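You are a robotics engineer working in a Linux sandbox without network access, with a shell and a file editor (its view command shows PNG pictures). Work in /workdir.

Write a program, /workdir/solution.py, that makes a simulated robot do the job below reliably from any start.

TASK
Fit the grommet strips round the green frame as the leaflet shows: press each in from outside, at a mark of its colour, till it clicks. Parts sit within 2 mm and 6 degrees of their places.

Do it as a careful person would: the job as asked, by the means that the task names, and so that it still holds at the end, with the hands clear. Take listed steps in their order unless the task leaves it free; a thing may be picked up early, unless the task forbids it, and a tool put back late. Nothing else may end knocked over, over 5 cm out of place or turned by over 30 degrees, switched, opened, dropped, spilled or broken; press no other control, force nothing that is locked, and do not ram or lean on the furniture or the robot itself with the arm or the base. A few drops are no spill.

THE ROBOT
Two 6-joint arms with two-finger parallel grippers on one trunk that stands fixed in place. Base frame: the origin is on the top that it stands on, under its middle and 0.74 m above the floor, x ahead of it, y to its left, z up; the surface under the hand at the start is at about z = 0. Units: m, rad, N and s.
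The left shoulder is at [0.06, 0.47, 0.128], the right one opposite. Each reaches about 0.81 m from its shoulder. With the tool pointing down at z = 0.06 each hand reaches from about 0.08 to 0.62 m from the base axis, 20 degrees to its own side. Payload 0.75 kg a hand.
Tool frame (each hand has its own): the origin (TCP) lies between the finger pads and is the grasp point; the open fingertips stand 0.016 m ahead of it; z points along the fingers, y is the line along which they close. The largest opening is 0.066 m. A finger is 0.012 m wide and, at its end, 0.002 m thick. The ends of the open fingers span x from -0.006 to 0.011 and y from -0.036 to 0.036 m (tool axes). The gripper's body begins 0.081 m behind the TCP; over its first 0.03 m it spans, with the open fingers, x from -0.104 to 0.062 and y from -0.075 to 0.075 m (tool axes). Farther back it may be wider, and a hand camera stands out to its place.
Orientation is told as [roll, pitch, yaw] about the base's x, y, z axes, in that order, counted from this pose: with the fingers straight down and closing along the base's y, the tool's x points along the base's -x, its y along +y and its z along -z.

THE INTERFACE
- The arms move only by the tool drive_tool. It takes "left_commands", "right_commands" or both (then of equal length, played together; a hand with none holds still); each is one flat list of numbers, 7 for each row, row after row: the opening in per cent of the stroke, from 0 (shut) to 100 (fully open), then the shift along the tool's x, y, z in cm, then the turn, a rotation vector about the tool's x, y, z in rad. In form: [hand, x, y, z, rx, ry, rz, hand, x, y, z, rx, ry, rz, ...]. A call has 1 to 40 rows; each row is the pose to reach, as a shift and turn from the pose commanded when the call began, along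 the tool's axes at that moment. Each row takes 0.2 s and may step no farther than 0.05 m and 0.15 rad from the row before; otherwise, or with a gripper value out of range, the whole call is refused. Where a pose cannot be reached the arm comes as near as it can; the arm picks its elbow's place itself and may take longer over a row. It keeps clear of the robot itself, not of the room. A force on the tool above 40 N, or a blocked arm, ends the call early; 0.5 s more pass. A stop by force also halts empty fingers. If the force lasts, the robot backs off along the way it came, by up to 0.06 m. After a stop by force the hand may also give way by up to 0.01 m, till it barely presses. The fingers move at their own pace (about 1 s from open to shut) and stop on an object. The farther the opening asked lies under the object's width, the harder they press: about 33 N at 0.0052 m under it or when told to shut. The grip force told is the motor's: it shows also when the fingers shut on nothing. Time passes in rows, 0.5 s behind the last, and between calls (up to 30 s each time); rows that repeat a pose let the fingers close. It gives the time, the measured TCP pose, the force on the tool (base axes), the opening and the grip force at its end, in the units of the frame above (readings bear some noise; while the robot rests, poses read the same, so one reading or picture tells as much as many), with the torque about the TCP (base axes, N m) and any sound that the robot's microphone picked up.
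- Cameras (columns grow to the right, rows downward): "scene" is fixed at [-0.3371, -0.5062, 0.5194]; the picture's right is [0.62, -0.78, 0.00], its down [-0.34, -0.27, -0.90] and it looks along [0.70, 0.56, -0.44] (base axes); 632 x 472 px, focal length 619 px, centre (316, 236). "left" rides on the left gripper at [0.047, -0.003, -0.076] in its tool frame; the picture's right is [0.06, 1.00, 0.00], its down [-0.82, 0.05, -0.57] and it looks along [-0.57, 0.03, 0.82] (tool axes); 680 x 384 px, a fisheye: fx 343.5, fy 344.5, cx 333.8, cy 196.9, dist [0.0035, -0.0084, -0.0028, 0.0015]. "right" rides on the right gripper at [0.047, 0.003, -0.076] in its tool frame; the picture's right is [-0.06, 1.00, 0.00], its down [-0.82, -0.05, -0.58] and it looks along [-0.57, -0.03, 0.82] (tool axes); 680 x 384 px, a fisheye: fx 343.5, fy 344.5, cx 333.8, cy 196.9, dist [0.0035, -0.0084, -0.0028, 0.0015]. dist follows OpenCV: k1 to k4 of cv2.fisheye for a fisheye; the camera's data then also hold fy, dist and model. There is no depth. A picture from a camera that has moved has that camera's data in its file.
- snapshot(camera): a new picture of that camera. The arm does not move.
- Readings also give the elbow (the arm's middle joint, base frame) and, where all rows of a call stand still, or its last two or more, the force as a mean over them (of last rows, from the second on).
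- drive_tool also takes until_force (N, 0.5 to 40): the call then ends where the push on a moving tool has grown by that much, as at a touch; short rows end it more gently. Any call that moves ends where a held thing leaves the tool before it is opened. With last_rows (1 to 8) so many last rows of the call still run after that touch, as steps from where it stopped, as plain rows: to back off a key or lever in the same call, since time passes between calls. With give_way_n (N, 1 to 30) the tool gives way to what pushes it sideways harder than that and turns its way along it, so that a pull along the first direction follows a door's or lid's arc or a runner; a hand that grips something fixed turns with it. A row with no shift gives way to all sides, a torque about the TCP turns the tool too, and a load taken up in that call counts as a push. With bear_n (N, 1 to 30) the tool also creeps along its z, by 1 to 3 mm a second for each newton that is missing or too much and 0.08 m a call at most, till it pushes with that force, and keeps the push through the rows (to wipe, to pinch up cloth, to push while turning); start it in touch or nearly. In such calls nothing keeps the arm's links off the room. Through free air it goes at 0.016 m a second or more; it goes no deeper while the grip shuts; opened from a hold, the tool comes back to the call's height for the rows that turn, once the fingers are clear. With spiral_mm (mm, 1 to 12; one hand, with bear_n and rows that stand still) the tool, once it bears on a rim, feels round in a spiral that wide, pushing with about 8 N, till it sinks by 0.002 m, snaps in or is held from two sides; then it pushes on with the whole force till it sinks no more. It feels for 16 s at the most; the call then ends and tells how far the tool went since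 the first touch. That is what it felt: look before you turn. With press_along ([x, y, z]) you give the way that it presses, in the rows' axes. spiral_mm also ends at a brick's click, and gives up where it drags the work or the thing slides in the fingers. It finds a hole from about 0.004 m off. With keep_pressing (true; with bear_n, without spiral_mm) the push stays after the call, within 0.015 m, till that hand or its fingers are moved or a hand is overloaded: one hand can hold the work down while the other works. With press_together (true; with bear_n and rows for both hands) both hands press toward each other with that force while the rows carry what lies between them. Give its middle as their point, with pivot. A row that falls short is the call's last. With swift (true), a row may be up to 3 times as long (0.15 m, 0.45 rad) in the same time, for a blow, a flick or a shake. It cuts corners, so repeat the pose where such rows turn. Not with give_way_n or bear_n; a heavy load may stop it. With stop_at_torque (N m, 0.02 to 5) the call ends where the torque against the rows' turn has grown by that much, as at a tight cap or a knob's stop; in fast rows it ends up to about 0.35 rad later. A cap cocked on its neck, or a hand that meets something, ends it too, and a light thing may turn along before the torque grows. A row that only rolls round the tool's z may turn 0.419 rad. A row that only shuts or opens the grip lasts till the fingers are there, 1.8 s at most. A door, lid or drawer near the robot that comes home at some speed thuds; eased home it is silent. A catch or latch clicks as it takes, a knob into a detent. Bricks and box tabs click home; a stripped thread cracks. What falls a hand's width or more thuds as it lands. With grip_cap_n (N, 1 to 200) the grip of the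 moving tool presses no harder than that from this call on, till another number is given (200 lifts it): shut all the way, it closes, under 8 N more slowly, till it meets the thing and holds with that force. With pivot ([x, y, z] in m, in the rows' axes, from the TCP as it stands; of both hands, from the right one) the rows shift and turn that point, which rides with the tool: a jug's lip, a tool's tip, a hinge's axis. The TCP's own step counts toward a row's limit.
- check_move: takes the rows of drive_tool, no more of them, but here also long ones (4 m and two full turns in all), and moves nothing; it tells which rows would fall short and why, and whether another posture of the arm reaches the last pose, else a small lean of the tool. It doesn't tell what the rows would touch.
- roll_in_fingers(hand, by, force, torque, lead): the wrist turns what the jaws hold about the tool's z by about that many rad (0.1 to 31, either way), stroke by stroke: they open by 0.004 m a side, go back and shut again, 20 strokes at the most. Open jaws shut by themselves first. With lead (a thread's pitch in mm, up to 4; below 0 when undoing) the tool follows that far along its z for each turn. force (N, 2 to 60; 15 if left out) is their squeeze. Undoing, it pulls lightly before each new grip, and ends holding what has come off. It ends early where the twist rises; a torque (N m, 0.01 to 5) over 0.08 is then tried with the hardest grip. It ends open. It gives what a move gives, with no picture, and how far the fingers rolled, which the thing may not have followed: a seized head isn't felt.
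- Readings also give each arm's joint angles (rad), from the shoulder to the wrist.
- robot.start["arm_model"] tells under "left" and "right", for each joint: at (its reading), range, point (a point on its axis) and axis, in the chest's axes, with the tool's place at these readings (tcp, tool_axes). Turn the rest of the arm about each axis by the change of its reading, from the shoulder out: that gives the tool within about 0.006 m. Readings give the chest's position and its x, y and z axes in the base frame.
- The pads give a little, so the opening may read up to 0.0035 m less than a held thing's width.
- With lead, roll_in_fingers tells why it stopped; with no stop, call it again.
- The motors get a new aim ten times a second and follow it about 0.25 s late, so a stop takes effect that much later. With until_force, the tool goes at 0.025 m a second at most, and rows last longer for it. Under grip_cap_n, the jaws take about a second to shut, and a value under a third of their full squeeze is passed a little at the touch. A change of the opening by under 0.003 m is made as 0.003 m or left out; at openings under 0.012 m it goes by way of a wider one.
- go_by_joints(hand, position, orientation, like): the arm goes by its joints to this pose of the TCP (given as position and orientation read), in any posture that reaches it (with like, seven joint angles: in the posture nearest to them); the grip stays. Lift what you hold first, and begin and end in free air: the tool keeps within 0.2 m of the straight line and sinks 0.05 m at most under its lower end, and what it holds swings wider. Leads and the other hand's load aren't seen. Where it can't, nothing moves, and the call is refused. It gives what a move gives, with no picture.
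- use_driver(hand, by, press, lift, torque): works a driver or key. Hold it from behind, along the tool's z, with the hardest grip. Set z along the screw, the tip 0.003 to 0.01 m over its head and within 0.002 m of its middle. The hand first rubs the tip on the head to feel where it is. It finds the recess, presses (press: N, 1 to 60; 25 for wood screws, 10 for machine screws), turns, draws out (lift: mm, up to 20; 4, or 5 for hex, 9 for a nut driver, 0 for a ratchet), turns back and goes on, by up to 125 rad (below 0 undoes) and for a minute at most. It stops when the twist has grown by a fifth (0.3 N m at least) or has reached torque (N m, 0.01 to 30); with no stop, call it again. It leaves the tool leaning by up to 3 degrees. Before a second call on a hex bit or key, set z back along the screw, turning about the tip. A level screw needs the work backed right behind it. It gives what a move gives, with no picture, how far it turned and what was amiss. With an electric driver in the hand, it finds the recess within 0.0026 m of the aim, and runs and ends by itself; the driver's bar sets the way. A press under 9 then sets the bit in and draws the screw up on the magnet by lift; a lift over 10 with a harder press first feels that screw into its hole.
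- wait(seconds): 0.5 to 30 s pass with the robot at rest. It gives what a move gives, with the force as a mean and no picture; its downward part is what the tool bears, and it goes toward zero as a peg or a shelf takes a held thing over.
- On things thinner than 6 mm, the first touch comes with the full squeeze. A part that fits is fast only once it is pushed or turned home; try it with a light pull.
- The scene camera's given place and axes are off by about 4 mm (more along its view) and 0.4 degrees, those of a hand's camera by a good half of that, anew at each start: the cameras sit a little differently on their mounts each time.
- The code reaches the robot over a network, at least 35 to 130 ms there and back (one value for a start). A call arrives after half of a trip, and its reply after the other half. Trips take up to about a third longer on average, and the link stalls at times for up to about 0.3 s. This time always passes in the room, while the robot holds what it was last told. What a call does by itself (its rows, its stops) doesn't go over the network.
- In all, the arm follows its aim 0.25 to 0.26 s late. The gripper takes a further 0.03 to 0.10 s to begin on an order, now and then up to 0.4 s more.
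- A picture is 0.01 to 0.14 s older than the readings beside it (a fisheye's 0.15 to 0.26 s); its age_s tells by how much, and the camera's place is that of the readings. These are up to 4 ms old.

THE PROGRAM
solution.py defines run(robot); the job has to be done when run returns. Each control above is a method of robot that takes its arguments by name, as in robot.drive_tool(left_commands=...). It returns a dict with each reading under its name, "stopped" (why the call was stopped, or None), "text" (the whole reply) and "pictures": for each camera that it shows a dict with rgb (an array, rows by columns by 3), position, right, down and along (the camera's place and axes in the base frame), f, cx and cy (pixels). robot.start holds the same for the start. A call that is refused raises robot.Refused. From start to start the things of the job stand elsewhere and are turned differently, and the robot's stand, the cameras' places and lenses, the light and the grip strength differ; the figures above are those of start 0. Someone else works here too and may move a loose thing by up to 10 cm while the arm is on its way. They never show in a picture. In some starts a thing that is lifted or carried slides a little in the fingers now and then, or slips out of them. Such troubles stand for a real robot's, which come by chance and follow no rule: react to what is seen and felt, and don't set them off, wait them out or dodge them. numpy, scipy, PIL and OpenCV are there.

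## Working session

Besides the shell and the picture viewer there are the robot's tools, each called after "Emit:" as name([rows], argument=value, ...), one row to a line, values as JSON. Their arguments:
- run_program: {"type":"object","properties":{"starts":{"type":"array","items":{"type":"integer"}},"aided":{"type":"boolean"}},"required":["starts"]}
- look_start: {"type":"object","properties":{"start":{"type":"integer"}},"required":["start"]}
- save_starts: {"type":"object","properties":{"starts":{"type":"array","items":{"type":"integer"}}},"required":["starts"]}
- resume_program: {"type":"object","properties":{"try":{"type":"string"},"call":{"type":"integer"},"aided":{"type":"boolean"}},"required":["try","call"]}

Start 0 reads:
t: 0.0
left_position: [0.3474, 0.0619, 0.2402]
left_orientation: [0.02, 0.014, -0.005]
left_force: [-0.3, 2.5, -0.9]
left_torque: [-0.07, -0.04, 0.02]
left_gripper_width: 0.066
left_finger_force: 0.1
left_joint angles: [0.956, 0.614, 0.0, 0.613, 0.002, 1.939, 0.951]
left_elbow: [0.188, 0.2891, 0.339]
right_position: [0.401, -0.311, 0.2425]
right_orientation: [-0.009, 0.019, 0.002]
right_force: [-0.8, -0.1, 0.0]
right_torque: [0.01, -0.01, -0.02]
right_gripper_width: 0.066
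right_finger_force: 0.0
right_joint angles: [0.436, 0.073, 0.0, 1.433, 0.0, 1.656, 0.433]
right_elbow: [0.1339, -0.436, 0.4229]
chest position: [-0.0001, -0.0, 0.128]
chest axes: [[1.0, 0.0, 0.0], [0.0, 1.0, 0.0], [0.0, 0.0, 1.0]]
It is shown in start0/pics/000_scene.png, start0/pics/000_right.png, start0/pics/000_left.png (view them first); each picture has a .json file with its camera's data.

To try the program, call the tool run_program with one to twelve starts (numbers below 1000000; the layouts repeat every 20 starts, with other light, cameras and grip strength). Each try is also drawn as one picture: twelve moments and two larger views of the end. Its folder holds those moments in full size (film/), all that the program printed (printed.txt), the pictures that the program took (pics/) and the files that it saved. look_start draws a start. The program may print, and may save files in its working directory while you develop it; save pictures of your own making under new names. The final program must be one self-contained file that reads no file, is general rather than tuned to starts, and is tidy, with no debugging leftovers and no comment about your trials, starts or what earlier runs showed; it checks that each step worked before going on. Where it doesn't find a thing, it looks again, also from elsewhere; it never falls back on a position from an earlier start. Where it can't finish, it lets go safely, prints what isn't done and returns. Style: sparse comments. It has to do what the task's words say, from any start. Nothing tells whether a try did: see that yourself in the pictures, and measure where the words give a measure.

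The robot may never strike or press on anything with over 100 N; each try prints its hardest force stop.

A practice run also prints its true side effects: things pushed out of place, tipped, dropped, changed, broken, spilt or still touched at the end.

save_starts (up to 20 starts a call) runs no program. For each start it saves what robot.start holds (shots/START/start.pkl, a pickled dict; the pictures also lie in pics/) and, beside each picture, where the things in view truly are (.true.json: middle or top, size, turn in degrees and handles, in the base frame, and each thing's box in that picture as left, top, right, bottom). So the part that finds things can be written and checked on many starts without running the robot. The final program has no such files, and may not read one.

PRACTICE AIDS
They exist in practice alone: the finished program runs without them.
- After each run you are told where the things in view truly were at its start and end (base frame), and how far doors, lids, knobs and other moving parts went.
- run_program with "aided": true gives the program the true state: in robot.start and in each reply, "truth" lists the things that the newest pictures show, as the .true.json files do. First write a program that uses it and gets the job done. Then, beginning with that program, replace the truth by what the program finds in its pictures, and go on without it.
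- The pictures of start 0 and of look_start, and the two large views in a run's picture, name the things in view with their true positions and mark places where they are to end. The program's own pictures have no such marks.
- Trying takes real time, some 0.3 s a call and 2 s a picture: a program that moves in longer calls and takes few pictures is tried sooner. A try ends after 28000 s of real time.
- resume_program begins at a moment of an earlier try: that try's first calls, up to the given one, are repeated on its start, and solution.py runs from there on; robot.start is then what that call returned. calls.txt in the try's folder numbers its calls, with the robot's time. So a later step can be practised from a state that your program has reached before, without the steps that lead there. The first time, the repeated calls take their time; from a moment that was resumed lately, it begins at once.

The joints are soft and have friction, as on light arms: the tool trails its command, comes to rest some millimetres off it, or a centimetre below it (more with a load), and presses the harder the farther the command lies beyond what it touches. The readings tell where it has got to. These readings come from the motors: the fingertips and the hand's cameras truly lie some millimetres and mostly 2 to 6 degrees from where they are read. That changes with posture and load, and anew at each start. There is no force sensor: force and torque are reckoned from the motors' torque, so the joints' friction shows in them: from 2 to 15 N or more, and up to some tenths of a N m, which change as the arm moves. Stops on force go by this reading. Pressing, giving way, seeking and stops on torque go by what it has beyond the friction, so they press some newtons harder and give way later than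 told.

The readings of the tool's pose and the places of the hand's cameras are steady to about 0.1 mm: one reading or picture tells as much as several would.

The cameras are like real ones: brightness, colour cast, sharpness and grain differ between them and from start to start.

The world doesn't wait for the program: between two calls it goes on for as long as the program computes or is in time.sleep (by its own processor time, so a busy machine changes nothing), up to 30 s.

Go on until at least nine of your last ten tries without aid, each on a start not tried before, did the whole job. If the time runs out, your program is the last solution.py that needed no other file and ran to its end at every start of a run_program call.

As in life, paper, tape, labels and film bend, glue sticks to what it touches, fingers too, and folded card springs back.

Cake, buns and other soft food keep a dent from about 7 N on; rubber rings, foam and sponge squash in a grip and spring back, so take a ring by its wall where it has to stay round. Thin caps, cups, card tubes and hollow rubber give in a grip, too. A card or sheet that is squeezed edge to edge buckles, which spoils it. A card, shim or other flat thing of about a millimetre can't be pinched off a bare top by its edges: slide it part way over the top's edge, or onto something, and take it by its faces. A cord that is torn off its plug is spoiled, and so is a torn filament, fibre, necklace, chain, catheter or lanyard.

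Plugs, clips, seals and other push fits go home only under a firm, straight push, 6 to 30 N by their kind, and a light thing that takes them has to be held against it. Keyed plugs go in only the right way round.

```bash
cd /workdir; ls -laR . | head -50; cat start0/pics/*.json; nproc; free -g; python3 -c "import cv2, numpy, scipy; print(cv2.__version__, numpy.__version__, scipy.__version__)"; pip list 2>/dev/null
```

```text
.:
total 16
drwxr-xr-x  4 agent agent 4096 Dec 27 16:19 .
drwxr-xr-x 22 root  root  4096 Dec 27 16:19 ..
drwxr-xr-x  2 agent agent 4096 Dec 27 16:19 pics
drwxr-xr-x  3 agent agent 4096 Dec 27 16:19 start0

./pics:
total 8
drwxr-xr-x 2 agent agent 4096 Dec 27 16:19 .
drwxr-xr-x 4 agent agent 4096 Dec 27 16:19 ..

./start0:
total 12
drwxr-xr-x 3 agent agent 4096 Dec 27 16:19 .
drwxr-xr-x 4 agent agent 4096 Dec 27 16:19 ..
drwxr-xr-x 2 agent agent 4096 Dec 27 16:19 pics

./start0/pics:
total 1160
drwxr-xr-x 2 agent agent   4096 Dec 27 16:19 .
drwxr-xr-x 3 agent agent   4096 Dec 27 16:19 ..
-rw-r--r-- 1 agent agent    275 Jan  1  1970 000_left.json
-rw-r--r-- 1 agent agent 352695 Jan  1  1970 000_left.png
-rw-r--r-- 1 agent agent    277 Jan  1  1970 000_right.json
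-rw-r--r-- 1 agent agent 300278 Jan  1  1970 000_right.png
-rw-r--r-- 1 agent agent    200 Jan  1  1970 000_scene.json
-rw-r--r-- 1 agent agent 505969 Jan  1  1970 000_scene.png
{"position": [0.3014, 0.0578, 0.3182], "right": [-0.0549, 0.9983, 0.0207], "down": [0.8248, 0.0337, 0.5643], "along": [0.5627, 0.0481, -0.8253], "f": 343.5, "cx": 333.8, "cy": 196.9, "fy": 344.5, "dist": [0.0035, -0.0084, -0.0028, 0.0015], "model": "fisheye", "age_s": 0.232}{"position": [0.3548, -0.3076, 0.3192], "right": [0.056, 0.9984, -0.0102], "down": [0.8272, -0.0406, 0.5604], "along": [0.5591, -0.0398, -0.8282], "f": 343.5, "cx": 333.8, "cy": 196.9, "fy": 344.5, "dist": [0.0035, -0.0084, -0.0028, 0.0015], "model": "fisheye", "age_s": 0.208}{"position": [-0.3371, -0.5062, 0.5194], "right": [0.6204, -0.7843, 0.0], "down": [-0.3449, -0.2728, -0.8981], "along": [0.7044, 0.5572, -0.4397], "f": 619.3, "cx": 316.0, "cy": 236.0, "age_s": 0.102}2
               total        used        free      shared  buff/cache   available
Mem:               3           0           3           0           0           3
Swap:              0           0           0
4.12.0 2.3.5 1.16.1
```

View /workdir/start0/pics/000_scene.png

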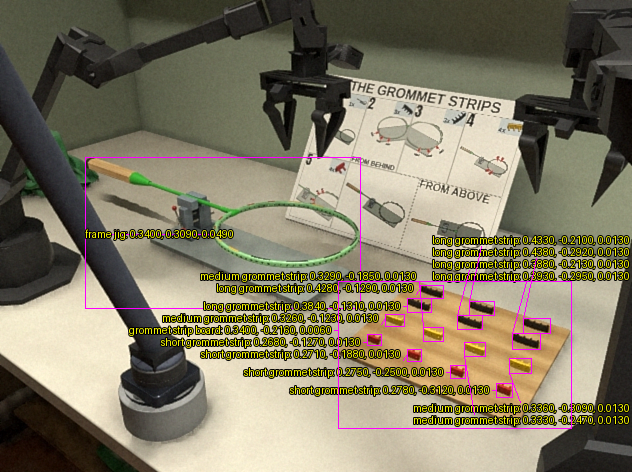

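View /workdir/start0/pics/000_left.png

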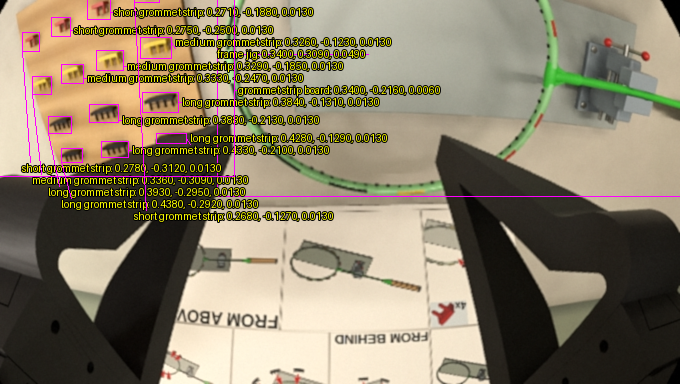

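View /workdir/start0/pics/000_right.png

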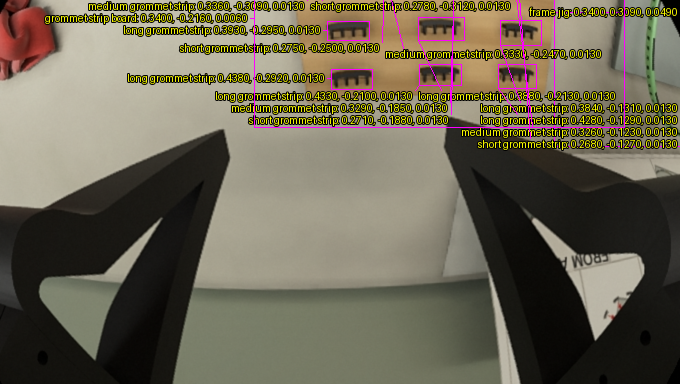

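Emit:
save_starts(starts=[0,1,2,3,4,5,6,7,8,9,10,11,12,13,14,15,16,17,18,19])

```text
shots/0: start.pkl, pics/000_scene.true.json, pics/000_right.true.json, pics/000_left.true.json
shots/1: start.pkl, pics/000_scene.true.json, pics/000_right.true.json, pics/000_left.true.json
shots/2: start.pkl, pics/000_scene.true.json, pics/000_right.true.json, pics/000_left.true.json
shots/3: start.pkl, pics/000_scene.true.json, pics/000_right.true.json, pics/000_left.true.json
shots/4: start.pkl, pics/000_scene.true.json, pics/000_right.true.json, pics/000_left.true.json
shots/5: start.pkl, pics/000_scene.true.json, pics/000_right.true.json, pics/000_left.true.json
shots/6: start.pkl, pics/000_scene.true.json, pics/000_right.true.json, pics/000_left.true.json
shots/7: start.pkl, pics/000_scene.true.json, pics/000_right.true.json, pics/000_left.true.json
shots/8: start.pkl, pics/000_scene.true.json, pics/000_right.true.json, pics/000_left.true.json
shots/9: start.pkl, pics/000_scene.true.json, pics/000_right.true.json, pics/000_left.true.json
shots/10: start.pkl, pics/000_scene.true.json, pics/000_right.true.json, pics/000_left.true.json
shots/11: start.pkl, pics/000_scene.true.json, pics/000_right.true.json, pics/000_left.true.json
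shots/12: start.pkl, pics/000_scene.true.json, pics/000_right.true.json, pics/000_left.true.json
shots/13: start.pkl, pics/000_scene.true.json, pics/000_right.true.json, pics/000_left.true.json
shots/14: start.pkl, pics/000_scene.true.json, pics/000_right.true.json, pics/000_left.true.json
shots/15: start.pkl, pics/000_scene.true.json, pics/000_right.true.json, pics/000_left.true.json
shots/16: start.pkl, pics/000_scene.true.json, pics/000_right.true.json, pics/000_left.true.json
shots/17: start.pkl, pics/000_scene.true.json, pics/000_right.true.json, pics/000_left.true.json
shots/18: start.pkl, pics/000_scene.true.json, pics/000_right.true.json, pics/000_left.true.json
shots/19: start.pkl, pics/000_scene.true.json, pics/000_right.true.json, pics/000_left.true.json
```

Emit:
look_start(start=1)

```text
t: 0.0
left_position: [0.3441, 0.0784, 0.2406]
left_orientation: [0.018, 0.014, -0.005]
left_force: [-0.6, 1.1, -1.0]
left_torque: [-0.01, -0.01, 0.0]
left_gripper_width: 0.0659
left_finger_force: 0.1
left_joint angles: [0.942, 0.515, 0.0, 0.784, 0.002, 1.866, 0.937]
left_elbow: [0.177, 0.309, 0.3599]
right_position: [0.3139, -0.1627, 0.2884]
right_orientation: [-0.014, 0.014, 0.007]
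right_force: [-0.2, 0.1, -0.4]
right_torque: [-0.08, 0.04, -0.01]
right_gripper_width: 0.0659
right_finger_force: 0.0
right_joint angles: [0.88, 0.178, 0.0, 1.138, 0.002, 1.845, 0.873]
right_elbow: [0.1308, -0.384, 0.4128]
chest position: [-0.0001, 0.0002, 0.1281]
chest axes: [[1.0, 0.0004, 0.0], [-0.0004, 1.0, 0.0], [0.0, 0.0, 1.0]]
pictures: runs/002_start1/pics/000_scene.png, runs/002_start1/pics/000_right.png, runs/002_start1/pics/000_left.png
```

```bash
cd /workdir; ls -R shots/0 runs pics| head -50; cat shots/0/pics/000_scene.true.json; python3 -c "
import pickle
s=pickle.load(open('shots/0/start.pkl','rb'))
for k,v in s.items():
    if k=='pictures':
        for c,p in v.items(): print(c,{a:(b if a!='rgb' else b.shape) for a,b in p.items()})
    else: print(k,v)
"
```

```text
pics:

runs:
002_start1

runs/002_start1:
pics

runs/002_start1/pics:
000_left.json
000_left.png
000_right.json
000_right.png
000_scene.json
000_scene.png

shots/0:
pics
start.pkl

shots/0/pics:
000_left.json
000_left.png
000_left.true.json
000_right.json
000_right.png
000_right.true.json
000_scene.json
000_scene.png
000_scene.true.json
{"time_s": 0.0, "things": [{"name": "frame jig", "centre": [0.34, 0.309, 0.049], "size": [0.668, 0.217, 0.097], "yaw": -90.0, "tilt": 0, "foot_top_z": [0.0, 0.097], "box": [85, 157, 360, 308]}, {"name": "short grommet strip", "centre": [0.278, -0.312, 0.013], "size": [0.017, 0.01, 0.014], "yaw": -87.0, "tilt": 90, "foot_top_z": [0.008, 0.018], "box": [496, 383, 512, 397]}, {"name": "short grommet strip", "centre": [0.275, -0.25, 0.013], "size": [0.017, 0.01, 0.014], "yaw": -87.0, "tilt": 90, "foot_top_z": [0.008, 0.018], "box": [450, 365, 465, 378]}, {"name": "medium grommet strip", "centre": [0.336, -0.309, 0.013], "size": [0.027, 0.01, 0.014], "yaw": -87.0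, "tilt": 90, "foot_top_z": [0.008, 0.018], "box": [509, 358, 531, 373]}, {"name": "medium grommet strip", "centre": [0.333, -0.247, 0.013], "size": [0.027, 0.01, 0.014], "yaw": -87.0, "tilt": 90, "foot_top_z": [0.008, 0.018], "box": [464, 342, 485, 356]}, {"name": "long grommet strip", "centre": [0.393, -0.295, 0.013], "size": [0.036, 0.01, 0.014], "yaw": -87.0, "tilt": 90, "foot_top_z": [0.008, 0.018], "box": [512, 333, 540, 349]}, {"name": "long grommet strip", "centre": [0.388, -0.213, 0.013], "size": [0.036, 0.01, 0.014], "yaw": -87.0, "tilt": 90, "foot_top_z": [0.008, 0.018], "box": [457, 315, 482, 329]}, {"name": "long grommet strip", "centre": [0.384, -0.131, 0.013], "size": [0.036, 0.01, 0.014], "yaw": -87.0, "tilt": 90, "foot_top_z": [0.008, 0.018], "box": [407, 298, 431, 312]}, {"name": "long grommet strip", "centre": [0.438, -0.292, 0.013], "size": [0.036, 0.01, 0.014], "yaw": -87.0, "tilt": 90, "foot_top_z": [0.008, 0.018], "box": [523, 318, 550, 333]}, {"name": "long grommet strip", "centre": [0.433, -0.21, 0.013], "size": [0.036, 0.01, 0.014], "yaw": -87.0, "tilt": 90, "foot_top_z": [0.008, 0.018], "box": [469, 301, 494, 315]}, {"name": "long grommet strip", "centre": [0.428, -0.129, 0.013], "size": [0.036, 0.01, 0.014], "yaw": -87.0, "tilt": 90, "foot_top_z": [0.008, 0.018], "box": [420, 285, 443, 298]}, {"name": "medium grommet strip", "centre": [0.329, -0.185, 0.013], "size": [0.027, 0.01, 0.014], "yaw": -87.0, "tilt": 90, "foot_top_z": [0.008, 0.018], "box": [423, 327, 443, 341]}, {"name": "medium grommet strip", "centre": [0.326, -0.123, 0.013], "size": [0.027, 0.01, 0.014], "yaw": -87.0, "tilt": 90, "foot_top_z": [0.008, 0.018], "box": [385, 314, 404, 326]}, {"name": "short grommet strip", "centre": [0.271, -0.188, 0.013], "size": [0.017, 0.01, 0.014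], "yaw": -87.0, "tilt": 90, "foot_top_z": [0.008, 0.018], "box": [407, 349, 421, 361]}, {"name": "short grommet strip", "centre": [0.268, -0.127, 0.013], "size": [0.017, 0.01, 0.014], "yaw": -87.0, "tilt": 90, "foot_top_z": [0.008, 0.018], "box": [367, 334, 381, 345]}, {"name": "grommet strip board", "centre": [0.34, -0.216, 0.006], "size": [0.25, 0.23, 0.011], "yaw": -87.0, "tilt": 0, "foot_top_z": [0.0, 0.011], "box": [338, 281, 571, 428]}]}stopped None
text t: 0.0
left_position: [0.3474, 0.0619, 0.2402]
left_orientation: [0.02, 0.014, -0.005]
left_force: [-0.3, 2.5, -0.9]
left_torque: [-0.07, -0.04, 0.02]
left_gripper_width: 0.066
left_finger_force: 0.1
left_joint angles: [0.956, 0.614, 0.0, 0.613, 0.002, 1.939, 0.951]
left_elbow: [0.188, 0.2891, 0.339]
right_position: [0.401, -0.311, 0.2425]
right_orientation: [-0.009, 0.019, 0.002]
right_force: [-0.8, -0.1, 0.0]
right_torque: [0.01, -0.01, -0.02]
right_gripper_width: 0.066
right_finger_force: 0.0
right_joint angles: [0.436, 0.073, 0.0, 1.433, 0.0, 1.656, 0.433]
right_elbow: [0.1339, -0.436, 0.4229]
chest position: [-0.0001, -0.0, 0.128]
chest axes: [[1.0, 0.0, 0.0], [0.0, 1.0, 0.0], [0.0, 0.0, 1.0]]
t 0.0
left_position [0.3474, 0.0619, 0.2402]
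left_orientation [0.02, 0.014, -0.005]
left_force [-0.3, 2.5, -0.9]
left_torque [-0.07, -0.04, 0.02]
left_gripper_width 0.066
left_finger_force 0.1
left_joint angles [0.956, 0.614, 0.0, 0.613, 0.002, 1.939, 0.951]
left_elbow [0.188, 0.2891, 0.339]
right_position [0.401, -0.311, 0.2425]
right_orientation [-0.009, 0.019, 0.002]
right_force [-0.8, -0.1, 0.0]
right_torque [0.01, -0.01, -0.02]
right_gripper_width 0.066
right_finger_force 0.0
right_joint angles [0.436, 0.073, 0.0, 1.433, 0.0, 1.656, 0.433]
right_elbow [0.1339, -0.436, 0.4229]
chest position [-0.0001, -0.0, 0.128]
chest axes [[1.0, 0.0, 0.0], [0.0, 1.0, 0.0], [0.0, 0.0, 1.0]]
scene {'position': array([-0.3371, -0.5062,  0.5194]), 'right': array([ 0.6204, -0.7843,  0.    ]), 'down': array([-0.3449, -0.2728, -0.8981]), 'along': array([ 0.7044,  0.5572, -0.4397]), 'f': 619.3, 'cx': 316.0, 'cy': 236.0, 'age_s': 0.102, 'rgb': (472, 632, 3)}
right {'position': array([ 0.3548, -0.3076,  0.3192]), 'right': array([ 0.056 ,  0.9984, -0.0102]), 'down': array([ 0.8272, -0.0406,  0.5604]), 'along': array([ 0.5591, -0.0398, -0.8282]), 'f': 343.5, 'cx': 333.8, 'cy': 196.9, 'fy': 344.5, 'dist': array([ 0.0035, -0.0084, -0.0028,  0.0015]), 'model': 'fisheye', 'age_s': 0.208, 'rgb': (384, 680, 3)}
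left {'position': array([0.3014, 0.0578, 0.3182]), 'right': array([-0.0549,  0.9983,  0.0207]), 'down': array([0.8248, 0.0337, 0.5643]), 'along': array([ 0.5627,  0.0481, -0.8253]), 'f': 343.5, 'cx': 333.8, 'cy': 196.9, 'fy': 344.5, 'dist': array([ 0.0035, -0.0084, -0.0028,  0.0015]), 'model': 'fisheye', 'age_s': 0.232, 'rgb': (384, 680, 3)}
arm_model {'left': {'at': [0.95661, 0.61418, 0.0, 0.61296, 0.00105, 1.93924, 0.95068], 'range': [[-3.05433, 3.05433], [-1.81514, 1.22173], [0.0, 0.0], [0.03491, 3.10669], [-3.05433, 3.05433], [-1.8326, 2.19911], [-3.05433, 3.05433]], 'point': [[0.06, 0.47, -0.048], [0.06, 0.47, 0.0], [0.06, 0.47, 0.0], [0.1877, 0.2889, 0.2109], [0.2962, 0.135, 0.2783], [0.3504, 0.0581, 0.312], [0.3488, 0.0601, 0.2072]], 'axis': [[0.0, 0.0, -1.0], [0.8173, 0.5762, 0.0], [0.0, 0.0, 0.0], [0.8173, 0.5762, 0.0], [-0.5425, 0.7695, -0.3369], [0.8175, 0.5759, -0.001], [0.0151, -0.0198, 0.9997]], 'slides': [False, False, False, False, False, False, False], 'tcp': [0.3475, 0.062, 0.1123], 'tool_axes': [[-0.9999, 0.0054, 0.0144], [0.0057, 0.9998, 0.0197], [-0.0143, 0.0198, -0.9997]]}, 'right': {'at': [0.43633, 0.07261, 0.0, 1.43361, -0.00017, 1.65702, 0.43284], 'range': [[-3.05433, 3.05433], [-1.81514, 1.22173], [0.0, 0.0], [0.03491, 3.10669], [-3.05433, 3.05433], [-1.8326, 2.19911], [-3.05433, 3.05433]], 'point': [[0.06, -0.47, -0.048], [0.06, -0.47, 0.0], [0.06, -0.47, 0.0], [0.1336, -0.4357, 0.2949], [0.3145, -0.3513, 0.3078], [0.4049, -0.3092, 0.3142], [0.4028, -0.3101, 0.2095]], 'axis': [[0.0, 0.0, 1.0], [-0.4227, 0.9063, 0.0], [0.0, 0.0, 0.0], [-0.4227, 0.9063, 0.0], [0.9044, 0.4218, 0.0644], [-0.4226, 0.9063, -0.0002], [-0.0197, -0.0094, -0.9998]], 'slides': [False, False, False, False, False, False, False], 'tcp': [0.401, -0.311, 0.1145], 'tool_axes':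 [[-0.9998, -0.0026, 0.0189], [-0.0027, 1.0, -0.0093], [-0.0189, -0.0094, -0.9998]]}}
```

View /workdir/runs/002_start1/pics/000_scene.png

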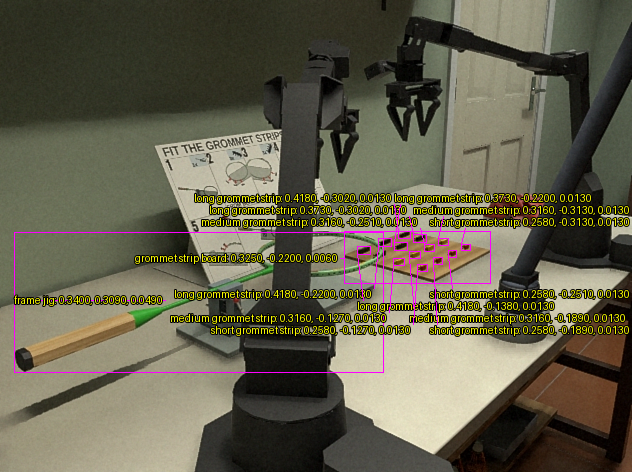

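```bash
cd /workdir; mkdir -p tmp; python3 -c "
import pickle,json,numpy as np,cv2
ims=[]
for i in range(20):
    s=pickle.load(open(f'shots/{i}/start.pkl','rb'))
    th={}
    for c in ['scene','left','right']:
        for t in json.load(open(f'shots/{i}/pics/000_{c}.true.json'))['things']:
            th[(t['name'],tuple(t['centre']))]=t
    names={}
    for (n,c),t in th.items(): names.setdefault(n,[]).append(t)
    print(i,{n:len(v) for n,v in names.items()})
    for n,v in names.items():
        if len(v)==1: print('    ',n,v[0]['centre'],v[0]['size'],v[0]['yaw'])
    print('    ',s['left_position'],s['right_position'],s['scene']['position'],s['scene']['f'],s['scene']['rgb'].shape,s['left']['f'],s['left']['rgb'].shape, s['chest position'])
    ims.append(cv2.resize(s['scene']['rgb'],(480,360),interpolation=cv2.INTER_AREA))
m=np.vstack([np.hstack(ims[r*4:r*4+4]) for r in range(5)])
cv2.imwrite('tmp/m.png',m[:,:,::-1])
"
```

```text
0 {'frame jig': 1, 'short grommet strip': 4, 'medium grommet strip': 4, 'long grommet strip': 6, 'grommet strip board': 1}
     frame jig [0.34, 0.309, 0.049] [0.668, 0.217, 0.097] -90.0
     grommet strip board [0.34, -0.216, 0.006] [0.25, 0.23, 0.011] -87.0Traceback (most recent call last):
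  File "<string>", line 15, in <module>
    print('    ',s['left_position'],s['right_position'],s['scene']['position'],s['scene']['f'],s['scene']['rgb'].shape,s['left']['f'],s['left']['rgb'].shape, s['chest position'])
                                                        ~^^^^^^^^^
KeyError: 'scene'
```

View /workdir/tmp/m.png

```text
The path /workdir/tmp/m.png does not exist. Please provide a valid path.
```

```bash
cd /workdir; mkdir -p tmp; python3 -c "
import pickle,json,numpy as np,cv2
ims=[]
for i in range(20):
    s=pickle.load(open(f'shots/{i}/start.pkl','rb'))
    th={}
    for c in ['scene','left','right']:
        for t in json.load(open(f'shots/{i}/pics/000_{c}.true.json'))['things']:
            th[(t['name'],tuple(t['centre']))]=t
    names={}
    for (n,c),t in th.items(): names.setdefault(n,[]).append(t)
    print(i,{n:len(v) for n,v in names.items()})
    for n,v in names.items():
        if len(v)==1: print('    ',n,v[0]['centre'],v[0]['size'],v[0]['yaw'])
    p=s['pictures']
    print('    ',s['left_position'],s['right_position'],p['scene']['position'],p['scene']['f'],p['scene']['rgb'].shape,p['left']['f'],p['left']['rgb'].shape, s['chest position'])
    ims.append(cv2.resize(p['scene']['rgb'],(480,360),interpolation=cv2.INTER_AREA))
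m=np.vstack([np.hstack(ims[r*4:r*4+4]) for r in range(5)])
cv2.imwrite('tmp/m.png',m[:,:,::-1])
"
```

```text
0 {'frame jig': 1, 'short grommet strip': 4, 'medium grommet strip': 4, 'long grommet strip': 6, 'grommet strip board': 1}
     frame jig [0.34, 0.309, 0.049] [0.668, 0.217, 0.097] -90.0
     grommet strip board [0.34, -0.216, 0.006] [0.25, 0.23, 0.011] -87.0
     [0.3474, 0.0619, 0.2402] [0.401, -0.311, 0.2425] [-0.3371 -0.5062  0.5194] 619.3 (472, 632, 3) 343.5 (384, 680, 3) [-0.0001, -0.0, 0.128]
1 {'frame jig': 1, 'short grommet strip': 4, 'medium grommet strip': 4, 'long grommet strip': 6, 'grommet strip board': 1}
     frame jig [0.34, 0.309, 0.049] [0.668, 0.217, 0.097] -90.0
     grommet strip board [0.325, -0.22, 0.006] [0.25, 0.23, 0.011] -90.0
     [0.3441, 0.0784, 0.2406] [0.3139, -0.1627, 0.2884] [-0.3384  0.8754  0.4363] 589.5 (472, 632, 3) 343.5 (384, 680, 3) [-0.0001, 0.0002, 0.1281]
2 {'frame jig': 1, 'short grommet strip': 4, 'medium grommet strip': 4, 'long grommet strip': 6, 'grommet strip board': 1}
     frame jig [0.34, 0.309, 0.049] [0.668, 0.217, 0.097] -90.0
     grommet strip board [0.325, -0.22, 0.006] [0.25, 0.23, 0.011] -90.0
     [0.3472, 0.061, 0.2408] [0.3105, -0.1673, 0.2425] [-0.0186  0.3935  1.0994] 485.1 (472, 632, 3) 343.5 (384, 680, 3) [-0.0, -0.0, 0.128]
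3 {'frame jig': 1, 'short grommet strip': 4, 'medium grommet strip': 4, 'long grommet strip': 6, 'grommet strip board': 1}
     frame jig [0.29, 0.309, 0.049] [0.668, 0.217, 0.097] -90.0
     grommet strip board [0.288, -0.212, 0.006] [0.25, 0.23, 0.011] -83.0
     [0.2866, 0.0395, 0.2729] [0.3014, -0.1834, 0.2427] [0.0178 0.1531 1.1389] 503.8 (472, 632, 3) 343.5 (384, 680, 3) [-0.0001, 0.0, 0.1281]
4 {'frame jig': 1, 'short grommet strip': 4, 'medium grommet strip': 4, 'long grommet strip': 6, 'grommet strip board': 1}
     frame jig [0.34, 0.259, 0.049] [0.668, 0.217, 0.097] -90.0
     grommet strip board [0.325, -0.27, 0.006] [0.25, 0.23, 0.011] -90.0
     [0.2863, 0.0324, 0.2403] [0.4047, -0.3292, 0.243] [-0.3519 -0.5793  0.5071] 648.4 (472, 632, 3) 343.5 (384, 680, 3) [0.0001, -0.0, 0.1278]
5 {'frame jig': 1, 'short grommet strip': 4, 'medium grommet strip': 4, 'long grommet strip': 6, 'grommet strip board': 1}
     frame jig [0.34, 0.259, 0.049] [0.668, 0.217, 0.097] -90.0
     grommet strip board [0.325, -0.27, 0.006] [0.25, 0.23, 0.011] -90.0
     [0.2844, 0.0528, 0.2822] [0.3973, -0.3989, 0.2432] [ 0.0406 -0.7931  0.5003] 648.4 (472, 632, 3) 343.5 (384, 680, 3) [0.0, 0.0, 0.128]
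6 {'frame jig': 1, 'short grommet strip': 4, 'medium grommet strip': 4, 'long grommet strip': 6, 'grommet strip board': 1}
     frame jig [0.36, 0.246, 0.049] [0.668, 0.217, 0.097] -95.0
     grommet strip board [0.321, -0.27, 0.006] [0.25, 0.23, 0.011] -89.0
     [0.396, 0.4691, 0.2775] [0.3348, -0.3013, 0.2839] [-0.1317  0.0905  1.4581] 648.4 (472, 632, 3) 343.5 (384, 680, 3) [-0.0001, 0.0001, 0.1279]
7 {'frame jig': 1, 'short grommet strip': 4, 'medium grommet strip': 4, 'long grommet strip': 6, 'grommet leaflet': 1}
     frame jig [0.275, 0.276, 0.049] [0.668, 0.217, 0.097] -97.0
     grommet leaflet [0.556, 0.069, 0.133] [0.42, 0.193, 0.265] -91.0
     [0.3493, 0.0507, 0.2422] [0.2919, -0.1996, 0.2739] [-0.2408 -0.6639  0.4393] 648.4 (472, 632, 3) 343.5 (384, 680, 3) [0.0001, -0.0001, 0.1281]
8 {'frame jig': 1, 'short grommet strip': 4, 'medium grommet strip': 4, 'long grommet strip': 6, 'grommet strip board': 1}
     frame jig [0.34, 0.309, 0.049] [0.668, 0.217, 0.097] -90.0
     grommet strip board [0.325, -0.22, 0.006] [0.25, 0.23, 0.011] -90.0
     [0.3486, 0.0556, 0.2402] [0.3093, -0.1707, 0.2829] [-0.3065 -0.548   0.5372] 603.7 (472, 632, 3) 343.5 (384, 680, 3) [-0.0, -0.0, 0.1279]
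9 {'frame jig': 1, 'short grommet strip': 4, 'medium grommet strip': 4, 'long grommet strip': 6, 'grommet strip board': 1}
     frame jig [0.34, 0.309, 0.049] [0.668, 0.217, 0.097] -90.0
     grommet strip board [0.325, -0.22, 0.006] [0.25, 0.23, 0.011] -90.0
     [0.3369, 0.1064, 0.2412] [0.362, -0.2655, 0.2429] [-0.2286 -0.4775  0.7393] 633.0 (472, 632, 3) 343.5 (384, 680, 3) [0.0, 0.0001, 0.1279]
10 {'frame jig': 1, 'short grommet strip': 4, 'medium grommet strip': 4, 'long grommet strip': 6, 'grommet strip board': 1}
     frame jig [0.29, 0.309, 0.049] [0.668, 0.217, 0.097] -90.0
     grommet strip board [0.275, -0.214, 0.006] [0.25, 0.23, 0.011] -86.0
     [0.3434, 0.0809, 0.2413] [0.3482, -0.231, 0.2426] [-0.2595 -0.363   0.8523] 627.2 (472, 632, 3) 343.5 (384, 680, 3) [0.0, -0.0001, 0.1281]
11 {'frame jig': 1, 'short grommet strip': 4, 'medium grommet strip': 4, 'long grommet strip': 6, 'grommet strip board': 1}
     frame jig [0.34, 0.259, 0.049] [0.668, 0.217, 0.097] -90.0
     grommet strip board [0.326, -0.273, 0.006] [0.25, 0.23, 0.011] -92.0
     [0.3479, 0.056, 0.2403] [0.3358, -0.3086, 0.2431] [0.0312 0.2844 1.1366] 434.5 (472, 632, 3) 343.5 (384, 680, 3) [0.0001, 0.0, 0.128]
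12 {'frame jig': 1, 'short grommet strip': 4, 'medium grommet strip': 4, 'long grommet strip': 6, 'grommet leaflet': 1}
     frame jig [0.29, 0.309, 0.049] [0.668, 0.217, 0.097] -90.0
     grommet leaflet [0.554, 0.02, 0.133] [0.42, 0.193, 0.265] -89.0
     [0.3471, 0.0632, 0.2407] [0.3003, -0.187, 0.2635] [-0.3878 -0.5772  0.3802] 648.4 (472, 632, 3) 343.5 (384, 680, 3) [0.0, -0.0, 0.1279]
13 {'frame jig': 1, 'short grommet strip': 4, 'medium grommet strip': 4, 'long grommet strip': 6, 'grommet strip board': 1}
     frame jig [0.34, 0.259, 0.049] [0.668, 0.217, 0.097] -90.0
     grommet strip board [0.325, -0.27, 0.006] [0.25, 0.23, 0.011] -90.0
     [0.2871, 0.0172, 0.24] [0.3564, -0.3413, 0.3057] [-0.297  -0.5053  0.6879] 587.7 (472, 632, 3) 343.5 (384, 680, 3) [-0.0001, -0.0001, 0.1281]
14 {'frame jig': 1, 'short grommet strip': 4, 'medium grommet strip': 4, 'long grommet strip': 6, 'grommet strip board': 1}
     frame jig [0.34, 0.309, 0.049] [0.668, 0.217, 0.097] -90.0
     grommet strip board [0.325, -0.22, 0.006] [0.25, 0.23, 0.011] -90.0
     [0.3422, 0.0873, 0.2412] [0.2833, -0.212, 0.2886] [-0.0838  0.0194  0.6644] 284.7 (472, 632, 3) 343.5 (384, 680, 3) [0.0, -0.0001, 0.1279]
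15 {'frame jig': 1, 'short grommet strip': 4, 'medium grommet strip': 4, 'long grommet strip': 6, 'grommet leaflet': 1}
     frame jig [0.34, 0.259, 0.049] [0.668, 0.217, 0.097] -90.0
     grommet leaflet [0.607, -0.019, 0.133] [0.42, 0.193, 0.265] -90.0
     [0.349, 0.0514, 0.2403] [0.2963, -0.2956, 0.3155] [-0.3246 -0.6222  0.4416] 648.4 (472, 632, 3) 343.5 (384, 680, 3) [0.0, -0.0002, 0.128]
16 {'frame jig': 1, 'short grommet strip': 4, 'medium grommet strip': 4, 'long grommet strip': 6, 'grommet strip board': 1}
     frame jig [0.34, 0.309, 0.049] [0.668, 0.217, 0.097] -90.0
     grommet strip board [0.325, -0.22, 0.006] [0.25, 0.23, 0.011] -90.0
     [0.2856, 0.0426, 0.2828] [0.3097, -0.1687, 0.2425] [-0.2337  0.8716  1.2028] 625.0 (472, 632, 3) 343.5 (384, 680, 3) [-0.0001, -0.0001, 0.128]
17 {'frame jig': 1, 'short grommet strip': 4, 'medium grommet strip': 4, 'long grommet strip': 6, 'grommet strip board': 1}
     frame jig [0.34, 0.309, 0.049] [0.668, 0.217, 0.097] -90.0
     grommet strip board [0.325, -0.22, 0.006] [0.25, 0.23, 0.011] -90.0
     [0.3501, 0.0457, 0.2405] [0.3094, -0.1704, 0.2425] [-0.2379 -0.6393  0.4161] 648.4 (472, 632, 3) 343.5 (384, 680, 3) [-0.0001, 0.0, 0.128]
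18 {'frame jig': 1, 'short grommet strip': 4, 'medium grommet strip': 4, 'long grommet strip': 6, 'grommet strip board': 1}
     frame jig [0.34, 0.259, 0.049] [0.668, 0.217, 0.097] -90.0
     grommet strip board [0.325, -0.27, 0.006] [0.25, 0.23, 0.011] -90.0
     [0.3468, 0.0653, 0.2402] [0.3998, -0.3579, 0.243] [-0.3577 -0.5793  0.4465] 647.5 (472, 632, 3) 343.5 (384, 680, 3) [-0.0, -0.0002, 0.1281]
19 {'frame jig': 1, 'short grommet strip': 4, 'medium grommet strip': 4, 'long grommet strip': 6, 'grommet strip board': 1}
     frame jig [0.29, 0.259, 0.049] [0.668, 0.217, 0.097] -90.0
     grommet strip board [0.275, -0.27, 0.006] [0.25, 0.23, 0.011] -90.0
     [0.2861, 0.0352, 0.2409] [0.3867, -0.3779, 0.2436] [ 0.049  -0.8037  0.4992] 648.4 (472, 632, 3) 343.5 (384, 680, 3) [0.0, -0.0002, 0.1279]
```

View /workdir/tmp/m.png

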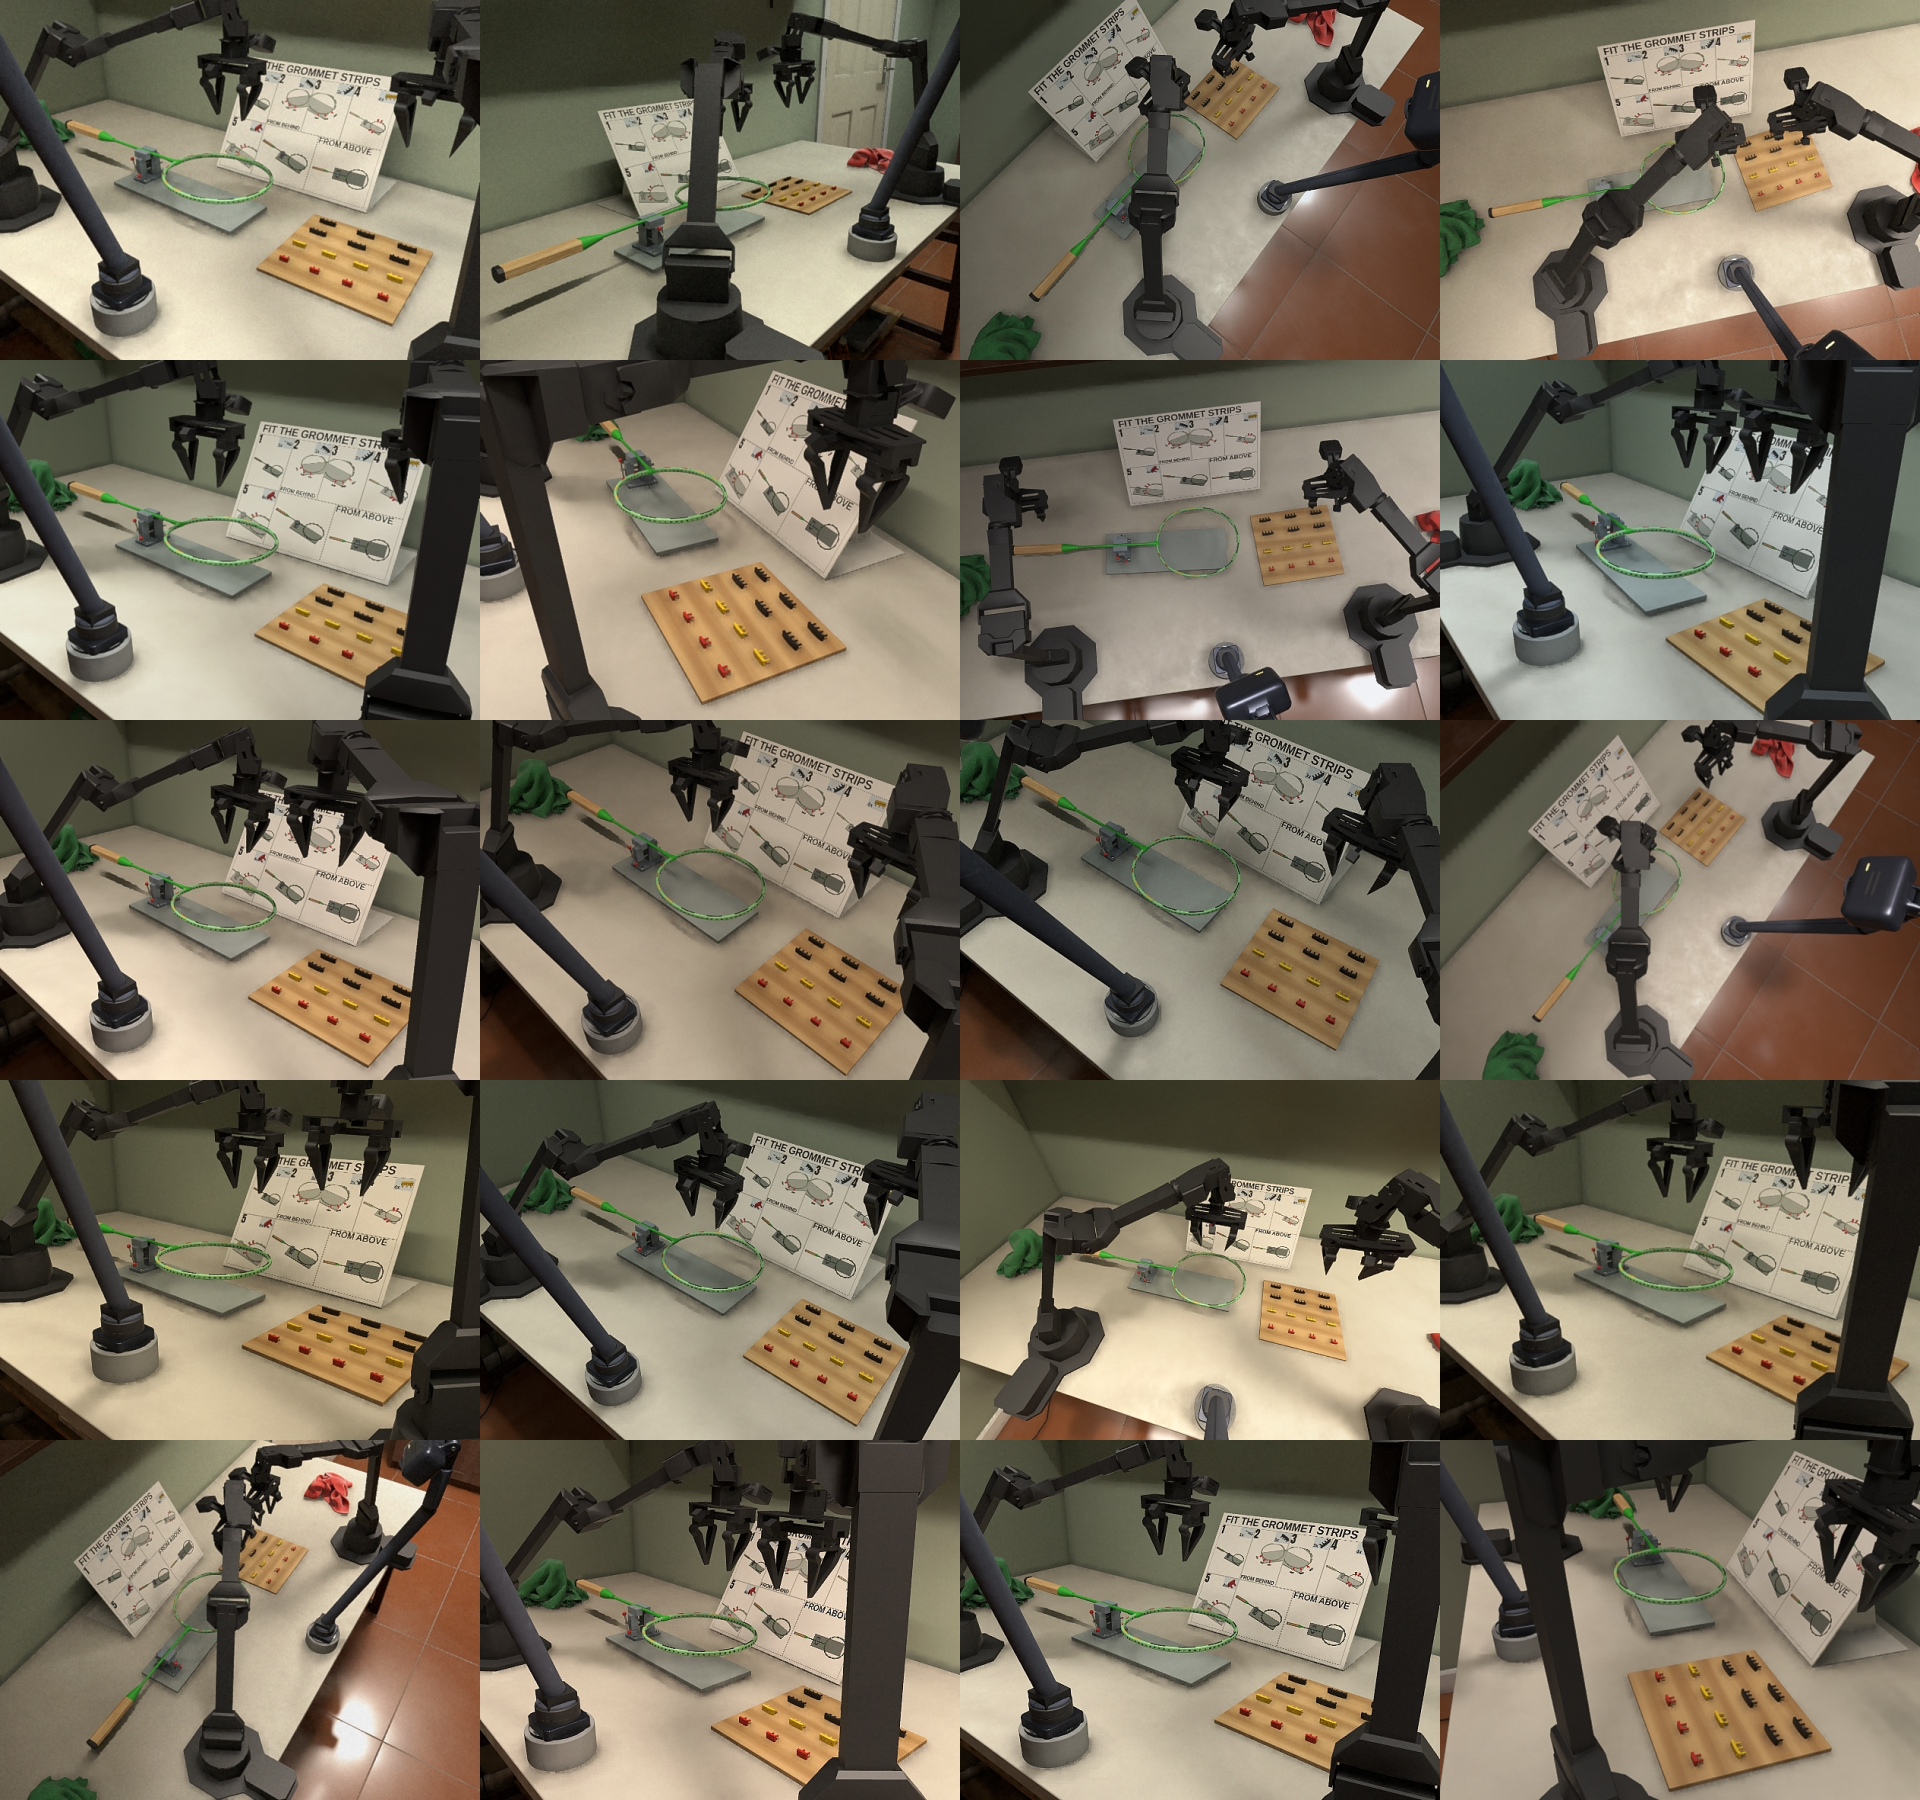

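```bash
cd /workdir; mkdir -p dev; cat > dev/lib0.py <<'EOF'
import numpy as np, cv2, pickle, time
from scipy.spatial.transform import Rotation as Rot
R0=np.diag([-1.,1,-1])
def rpy(r,p,y): return Rot.from_euler('xyz',[r,p,y]).as_matrix()@R0
class Arm:
    def __init__(s,robot,side):
        s.r=robot; s.side=side; s.last=robot.start
        s.p,s.R=s.meas(); s.g=100
    def meas(s):
        return np.array(s.last[s.side+'_position']), rpy(*s.last[s.side+'_orientation'])
    def rows(s,p,R,g,step=0.03,ang=0.12,hold=0):
        d=s.R.T@(np.array(p)-s.p); w=Rot.from_matrix(s.R.T@R).as_rotvec()
        n=int(max(1,np.ceil(np.linalg.norm(d)/step),np.ceil(np.linalg.norm(w)/ang)))
        rows=[[g,*(d*100*k/n),*(w*k/n)] for k in range(1,n+1)]
        rows+= [rows[-1]]*hold
        return [float(v) for r in rows for v in r]
    def go(s,p,R=None,g=None,step=0.03,ang=0.12,hold=0,**kw):
        R=s.R if R is None else R
        g=s.g if g is None else g
        out=s.r.drive_tool(**{s.side+'_commands':s.rows(p,R,g,step,ang,hold)},**kw)
        s.last=out; s.p=np.array(p,float); s.R=R; s.g=g
        return out
EOF
cat dev/lib0.py > solution.py; cat >> solution.py <<'EOF'
def run(robot):
    L=Arm(robot,'left'); Rr=Arm(robot,'right')
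    print(robot.start.keys()); print(robot.start.get('truth'))
    def shot(a,name):
        t=time.time()
        o=robot.snapshot(camera=a.side); print(name,o['text'],o.keys(), time.time()-t)
        pickle.dump(o,open(name+'.pkl','wb'))
    o=L.go([0.34,0.10,0.24],rpy(0,-0.5,0)); print(o['text'],list(o['pictures']))
    shot(L,'a')
    o=L.go([0.42,0.03,0.22],rpy(0,-0.5,0)); shot(L,'a1')
    for i,(x,y,z) in enumerate([(0.50,0.14,0.24),(0.50,0.03,0.24),(0.50,-0.08,0.24),(0.45,-0.08,0.13),(0.45,0.03,0.14),(0.45,0.14,0.14)]):
        o=L.go([x,y,z],rpy(0,-0.45,0)); shot(L,'b%d'%i)
    o=L.go([0.38,0.12,0.25],rpy(0,0.0,0)); 
    o=L.go([0.38,0.12,0.20],rpy(0,0.0,0)); shot(L,'c')
    o=L.go([0.30,0.12,0.20],rpy(0,0.0,0)); shot(L,'c1')
    o=L.go([0.24,0.12,0.10],rpy(0,0.0,0)); shot(L,'c2')
    o=L.go([0.215,0.12,0.075],rpy(0,0.0,0)); shot(L,'c3')
    o=Rr.go([0.33,-0.25,0.15],rpy(0,0,0)); shot(Rr,'d0')
    o=Rr.go([0.33,-0.25,0.06],rpy(0,0,0)); shot(Rr,'d1')
    o=Rr.go([0.36,-0.21,0.05],rpy(0,0,0),g=0,hold=5); shot(Rr,'d2')
    print(o.get('truth'))
EOF
```

```text
(no output)
```

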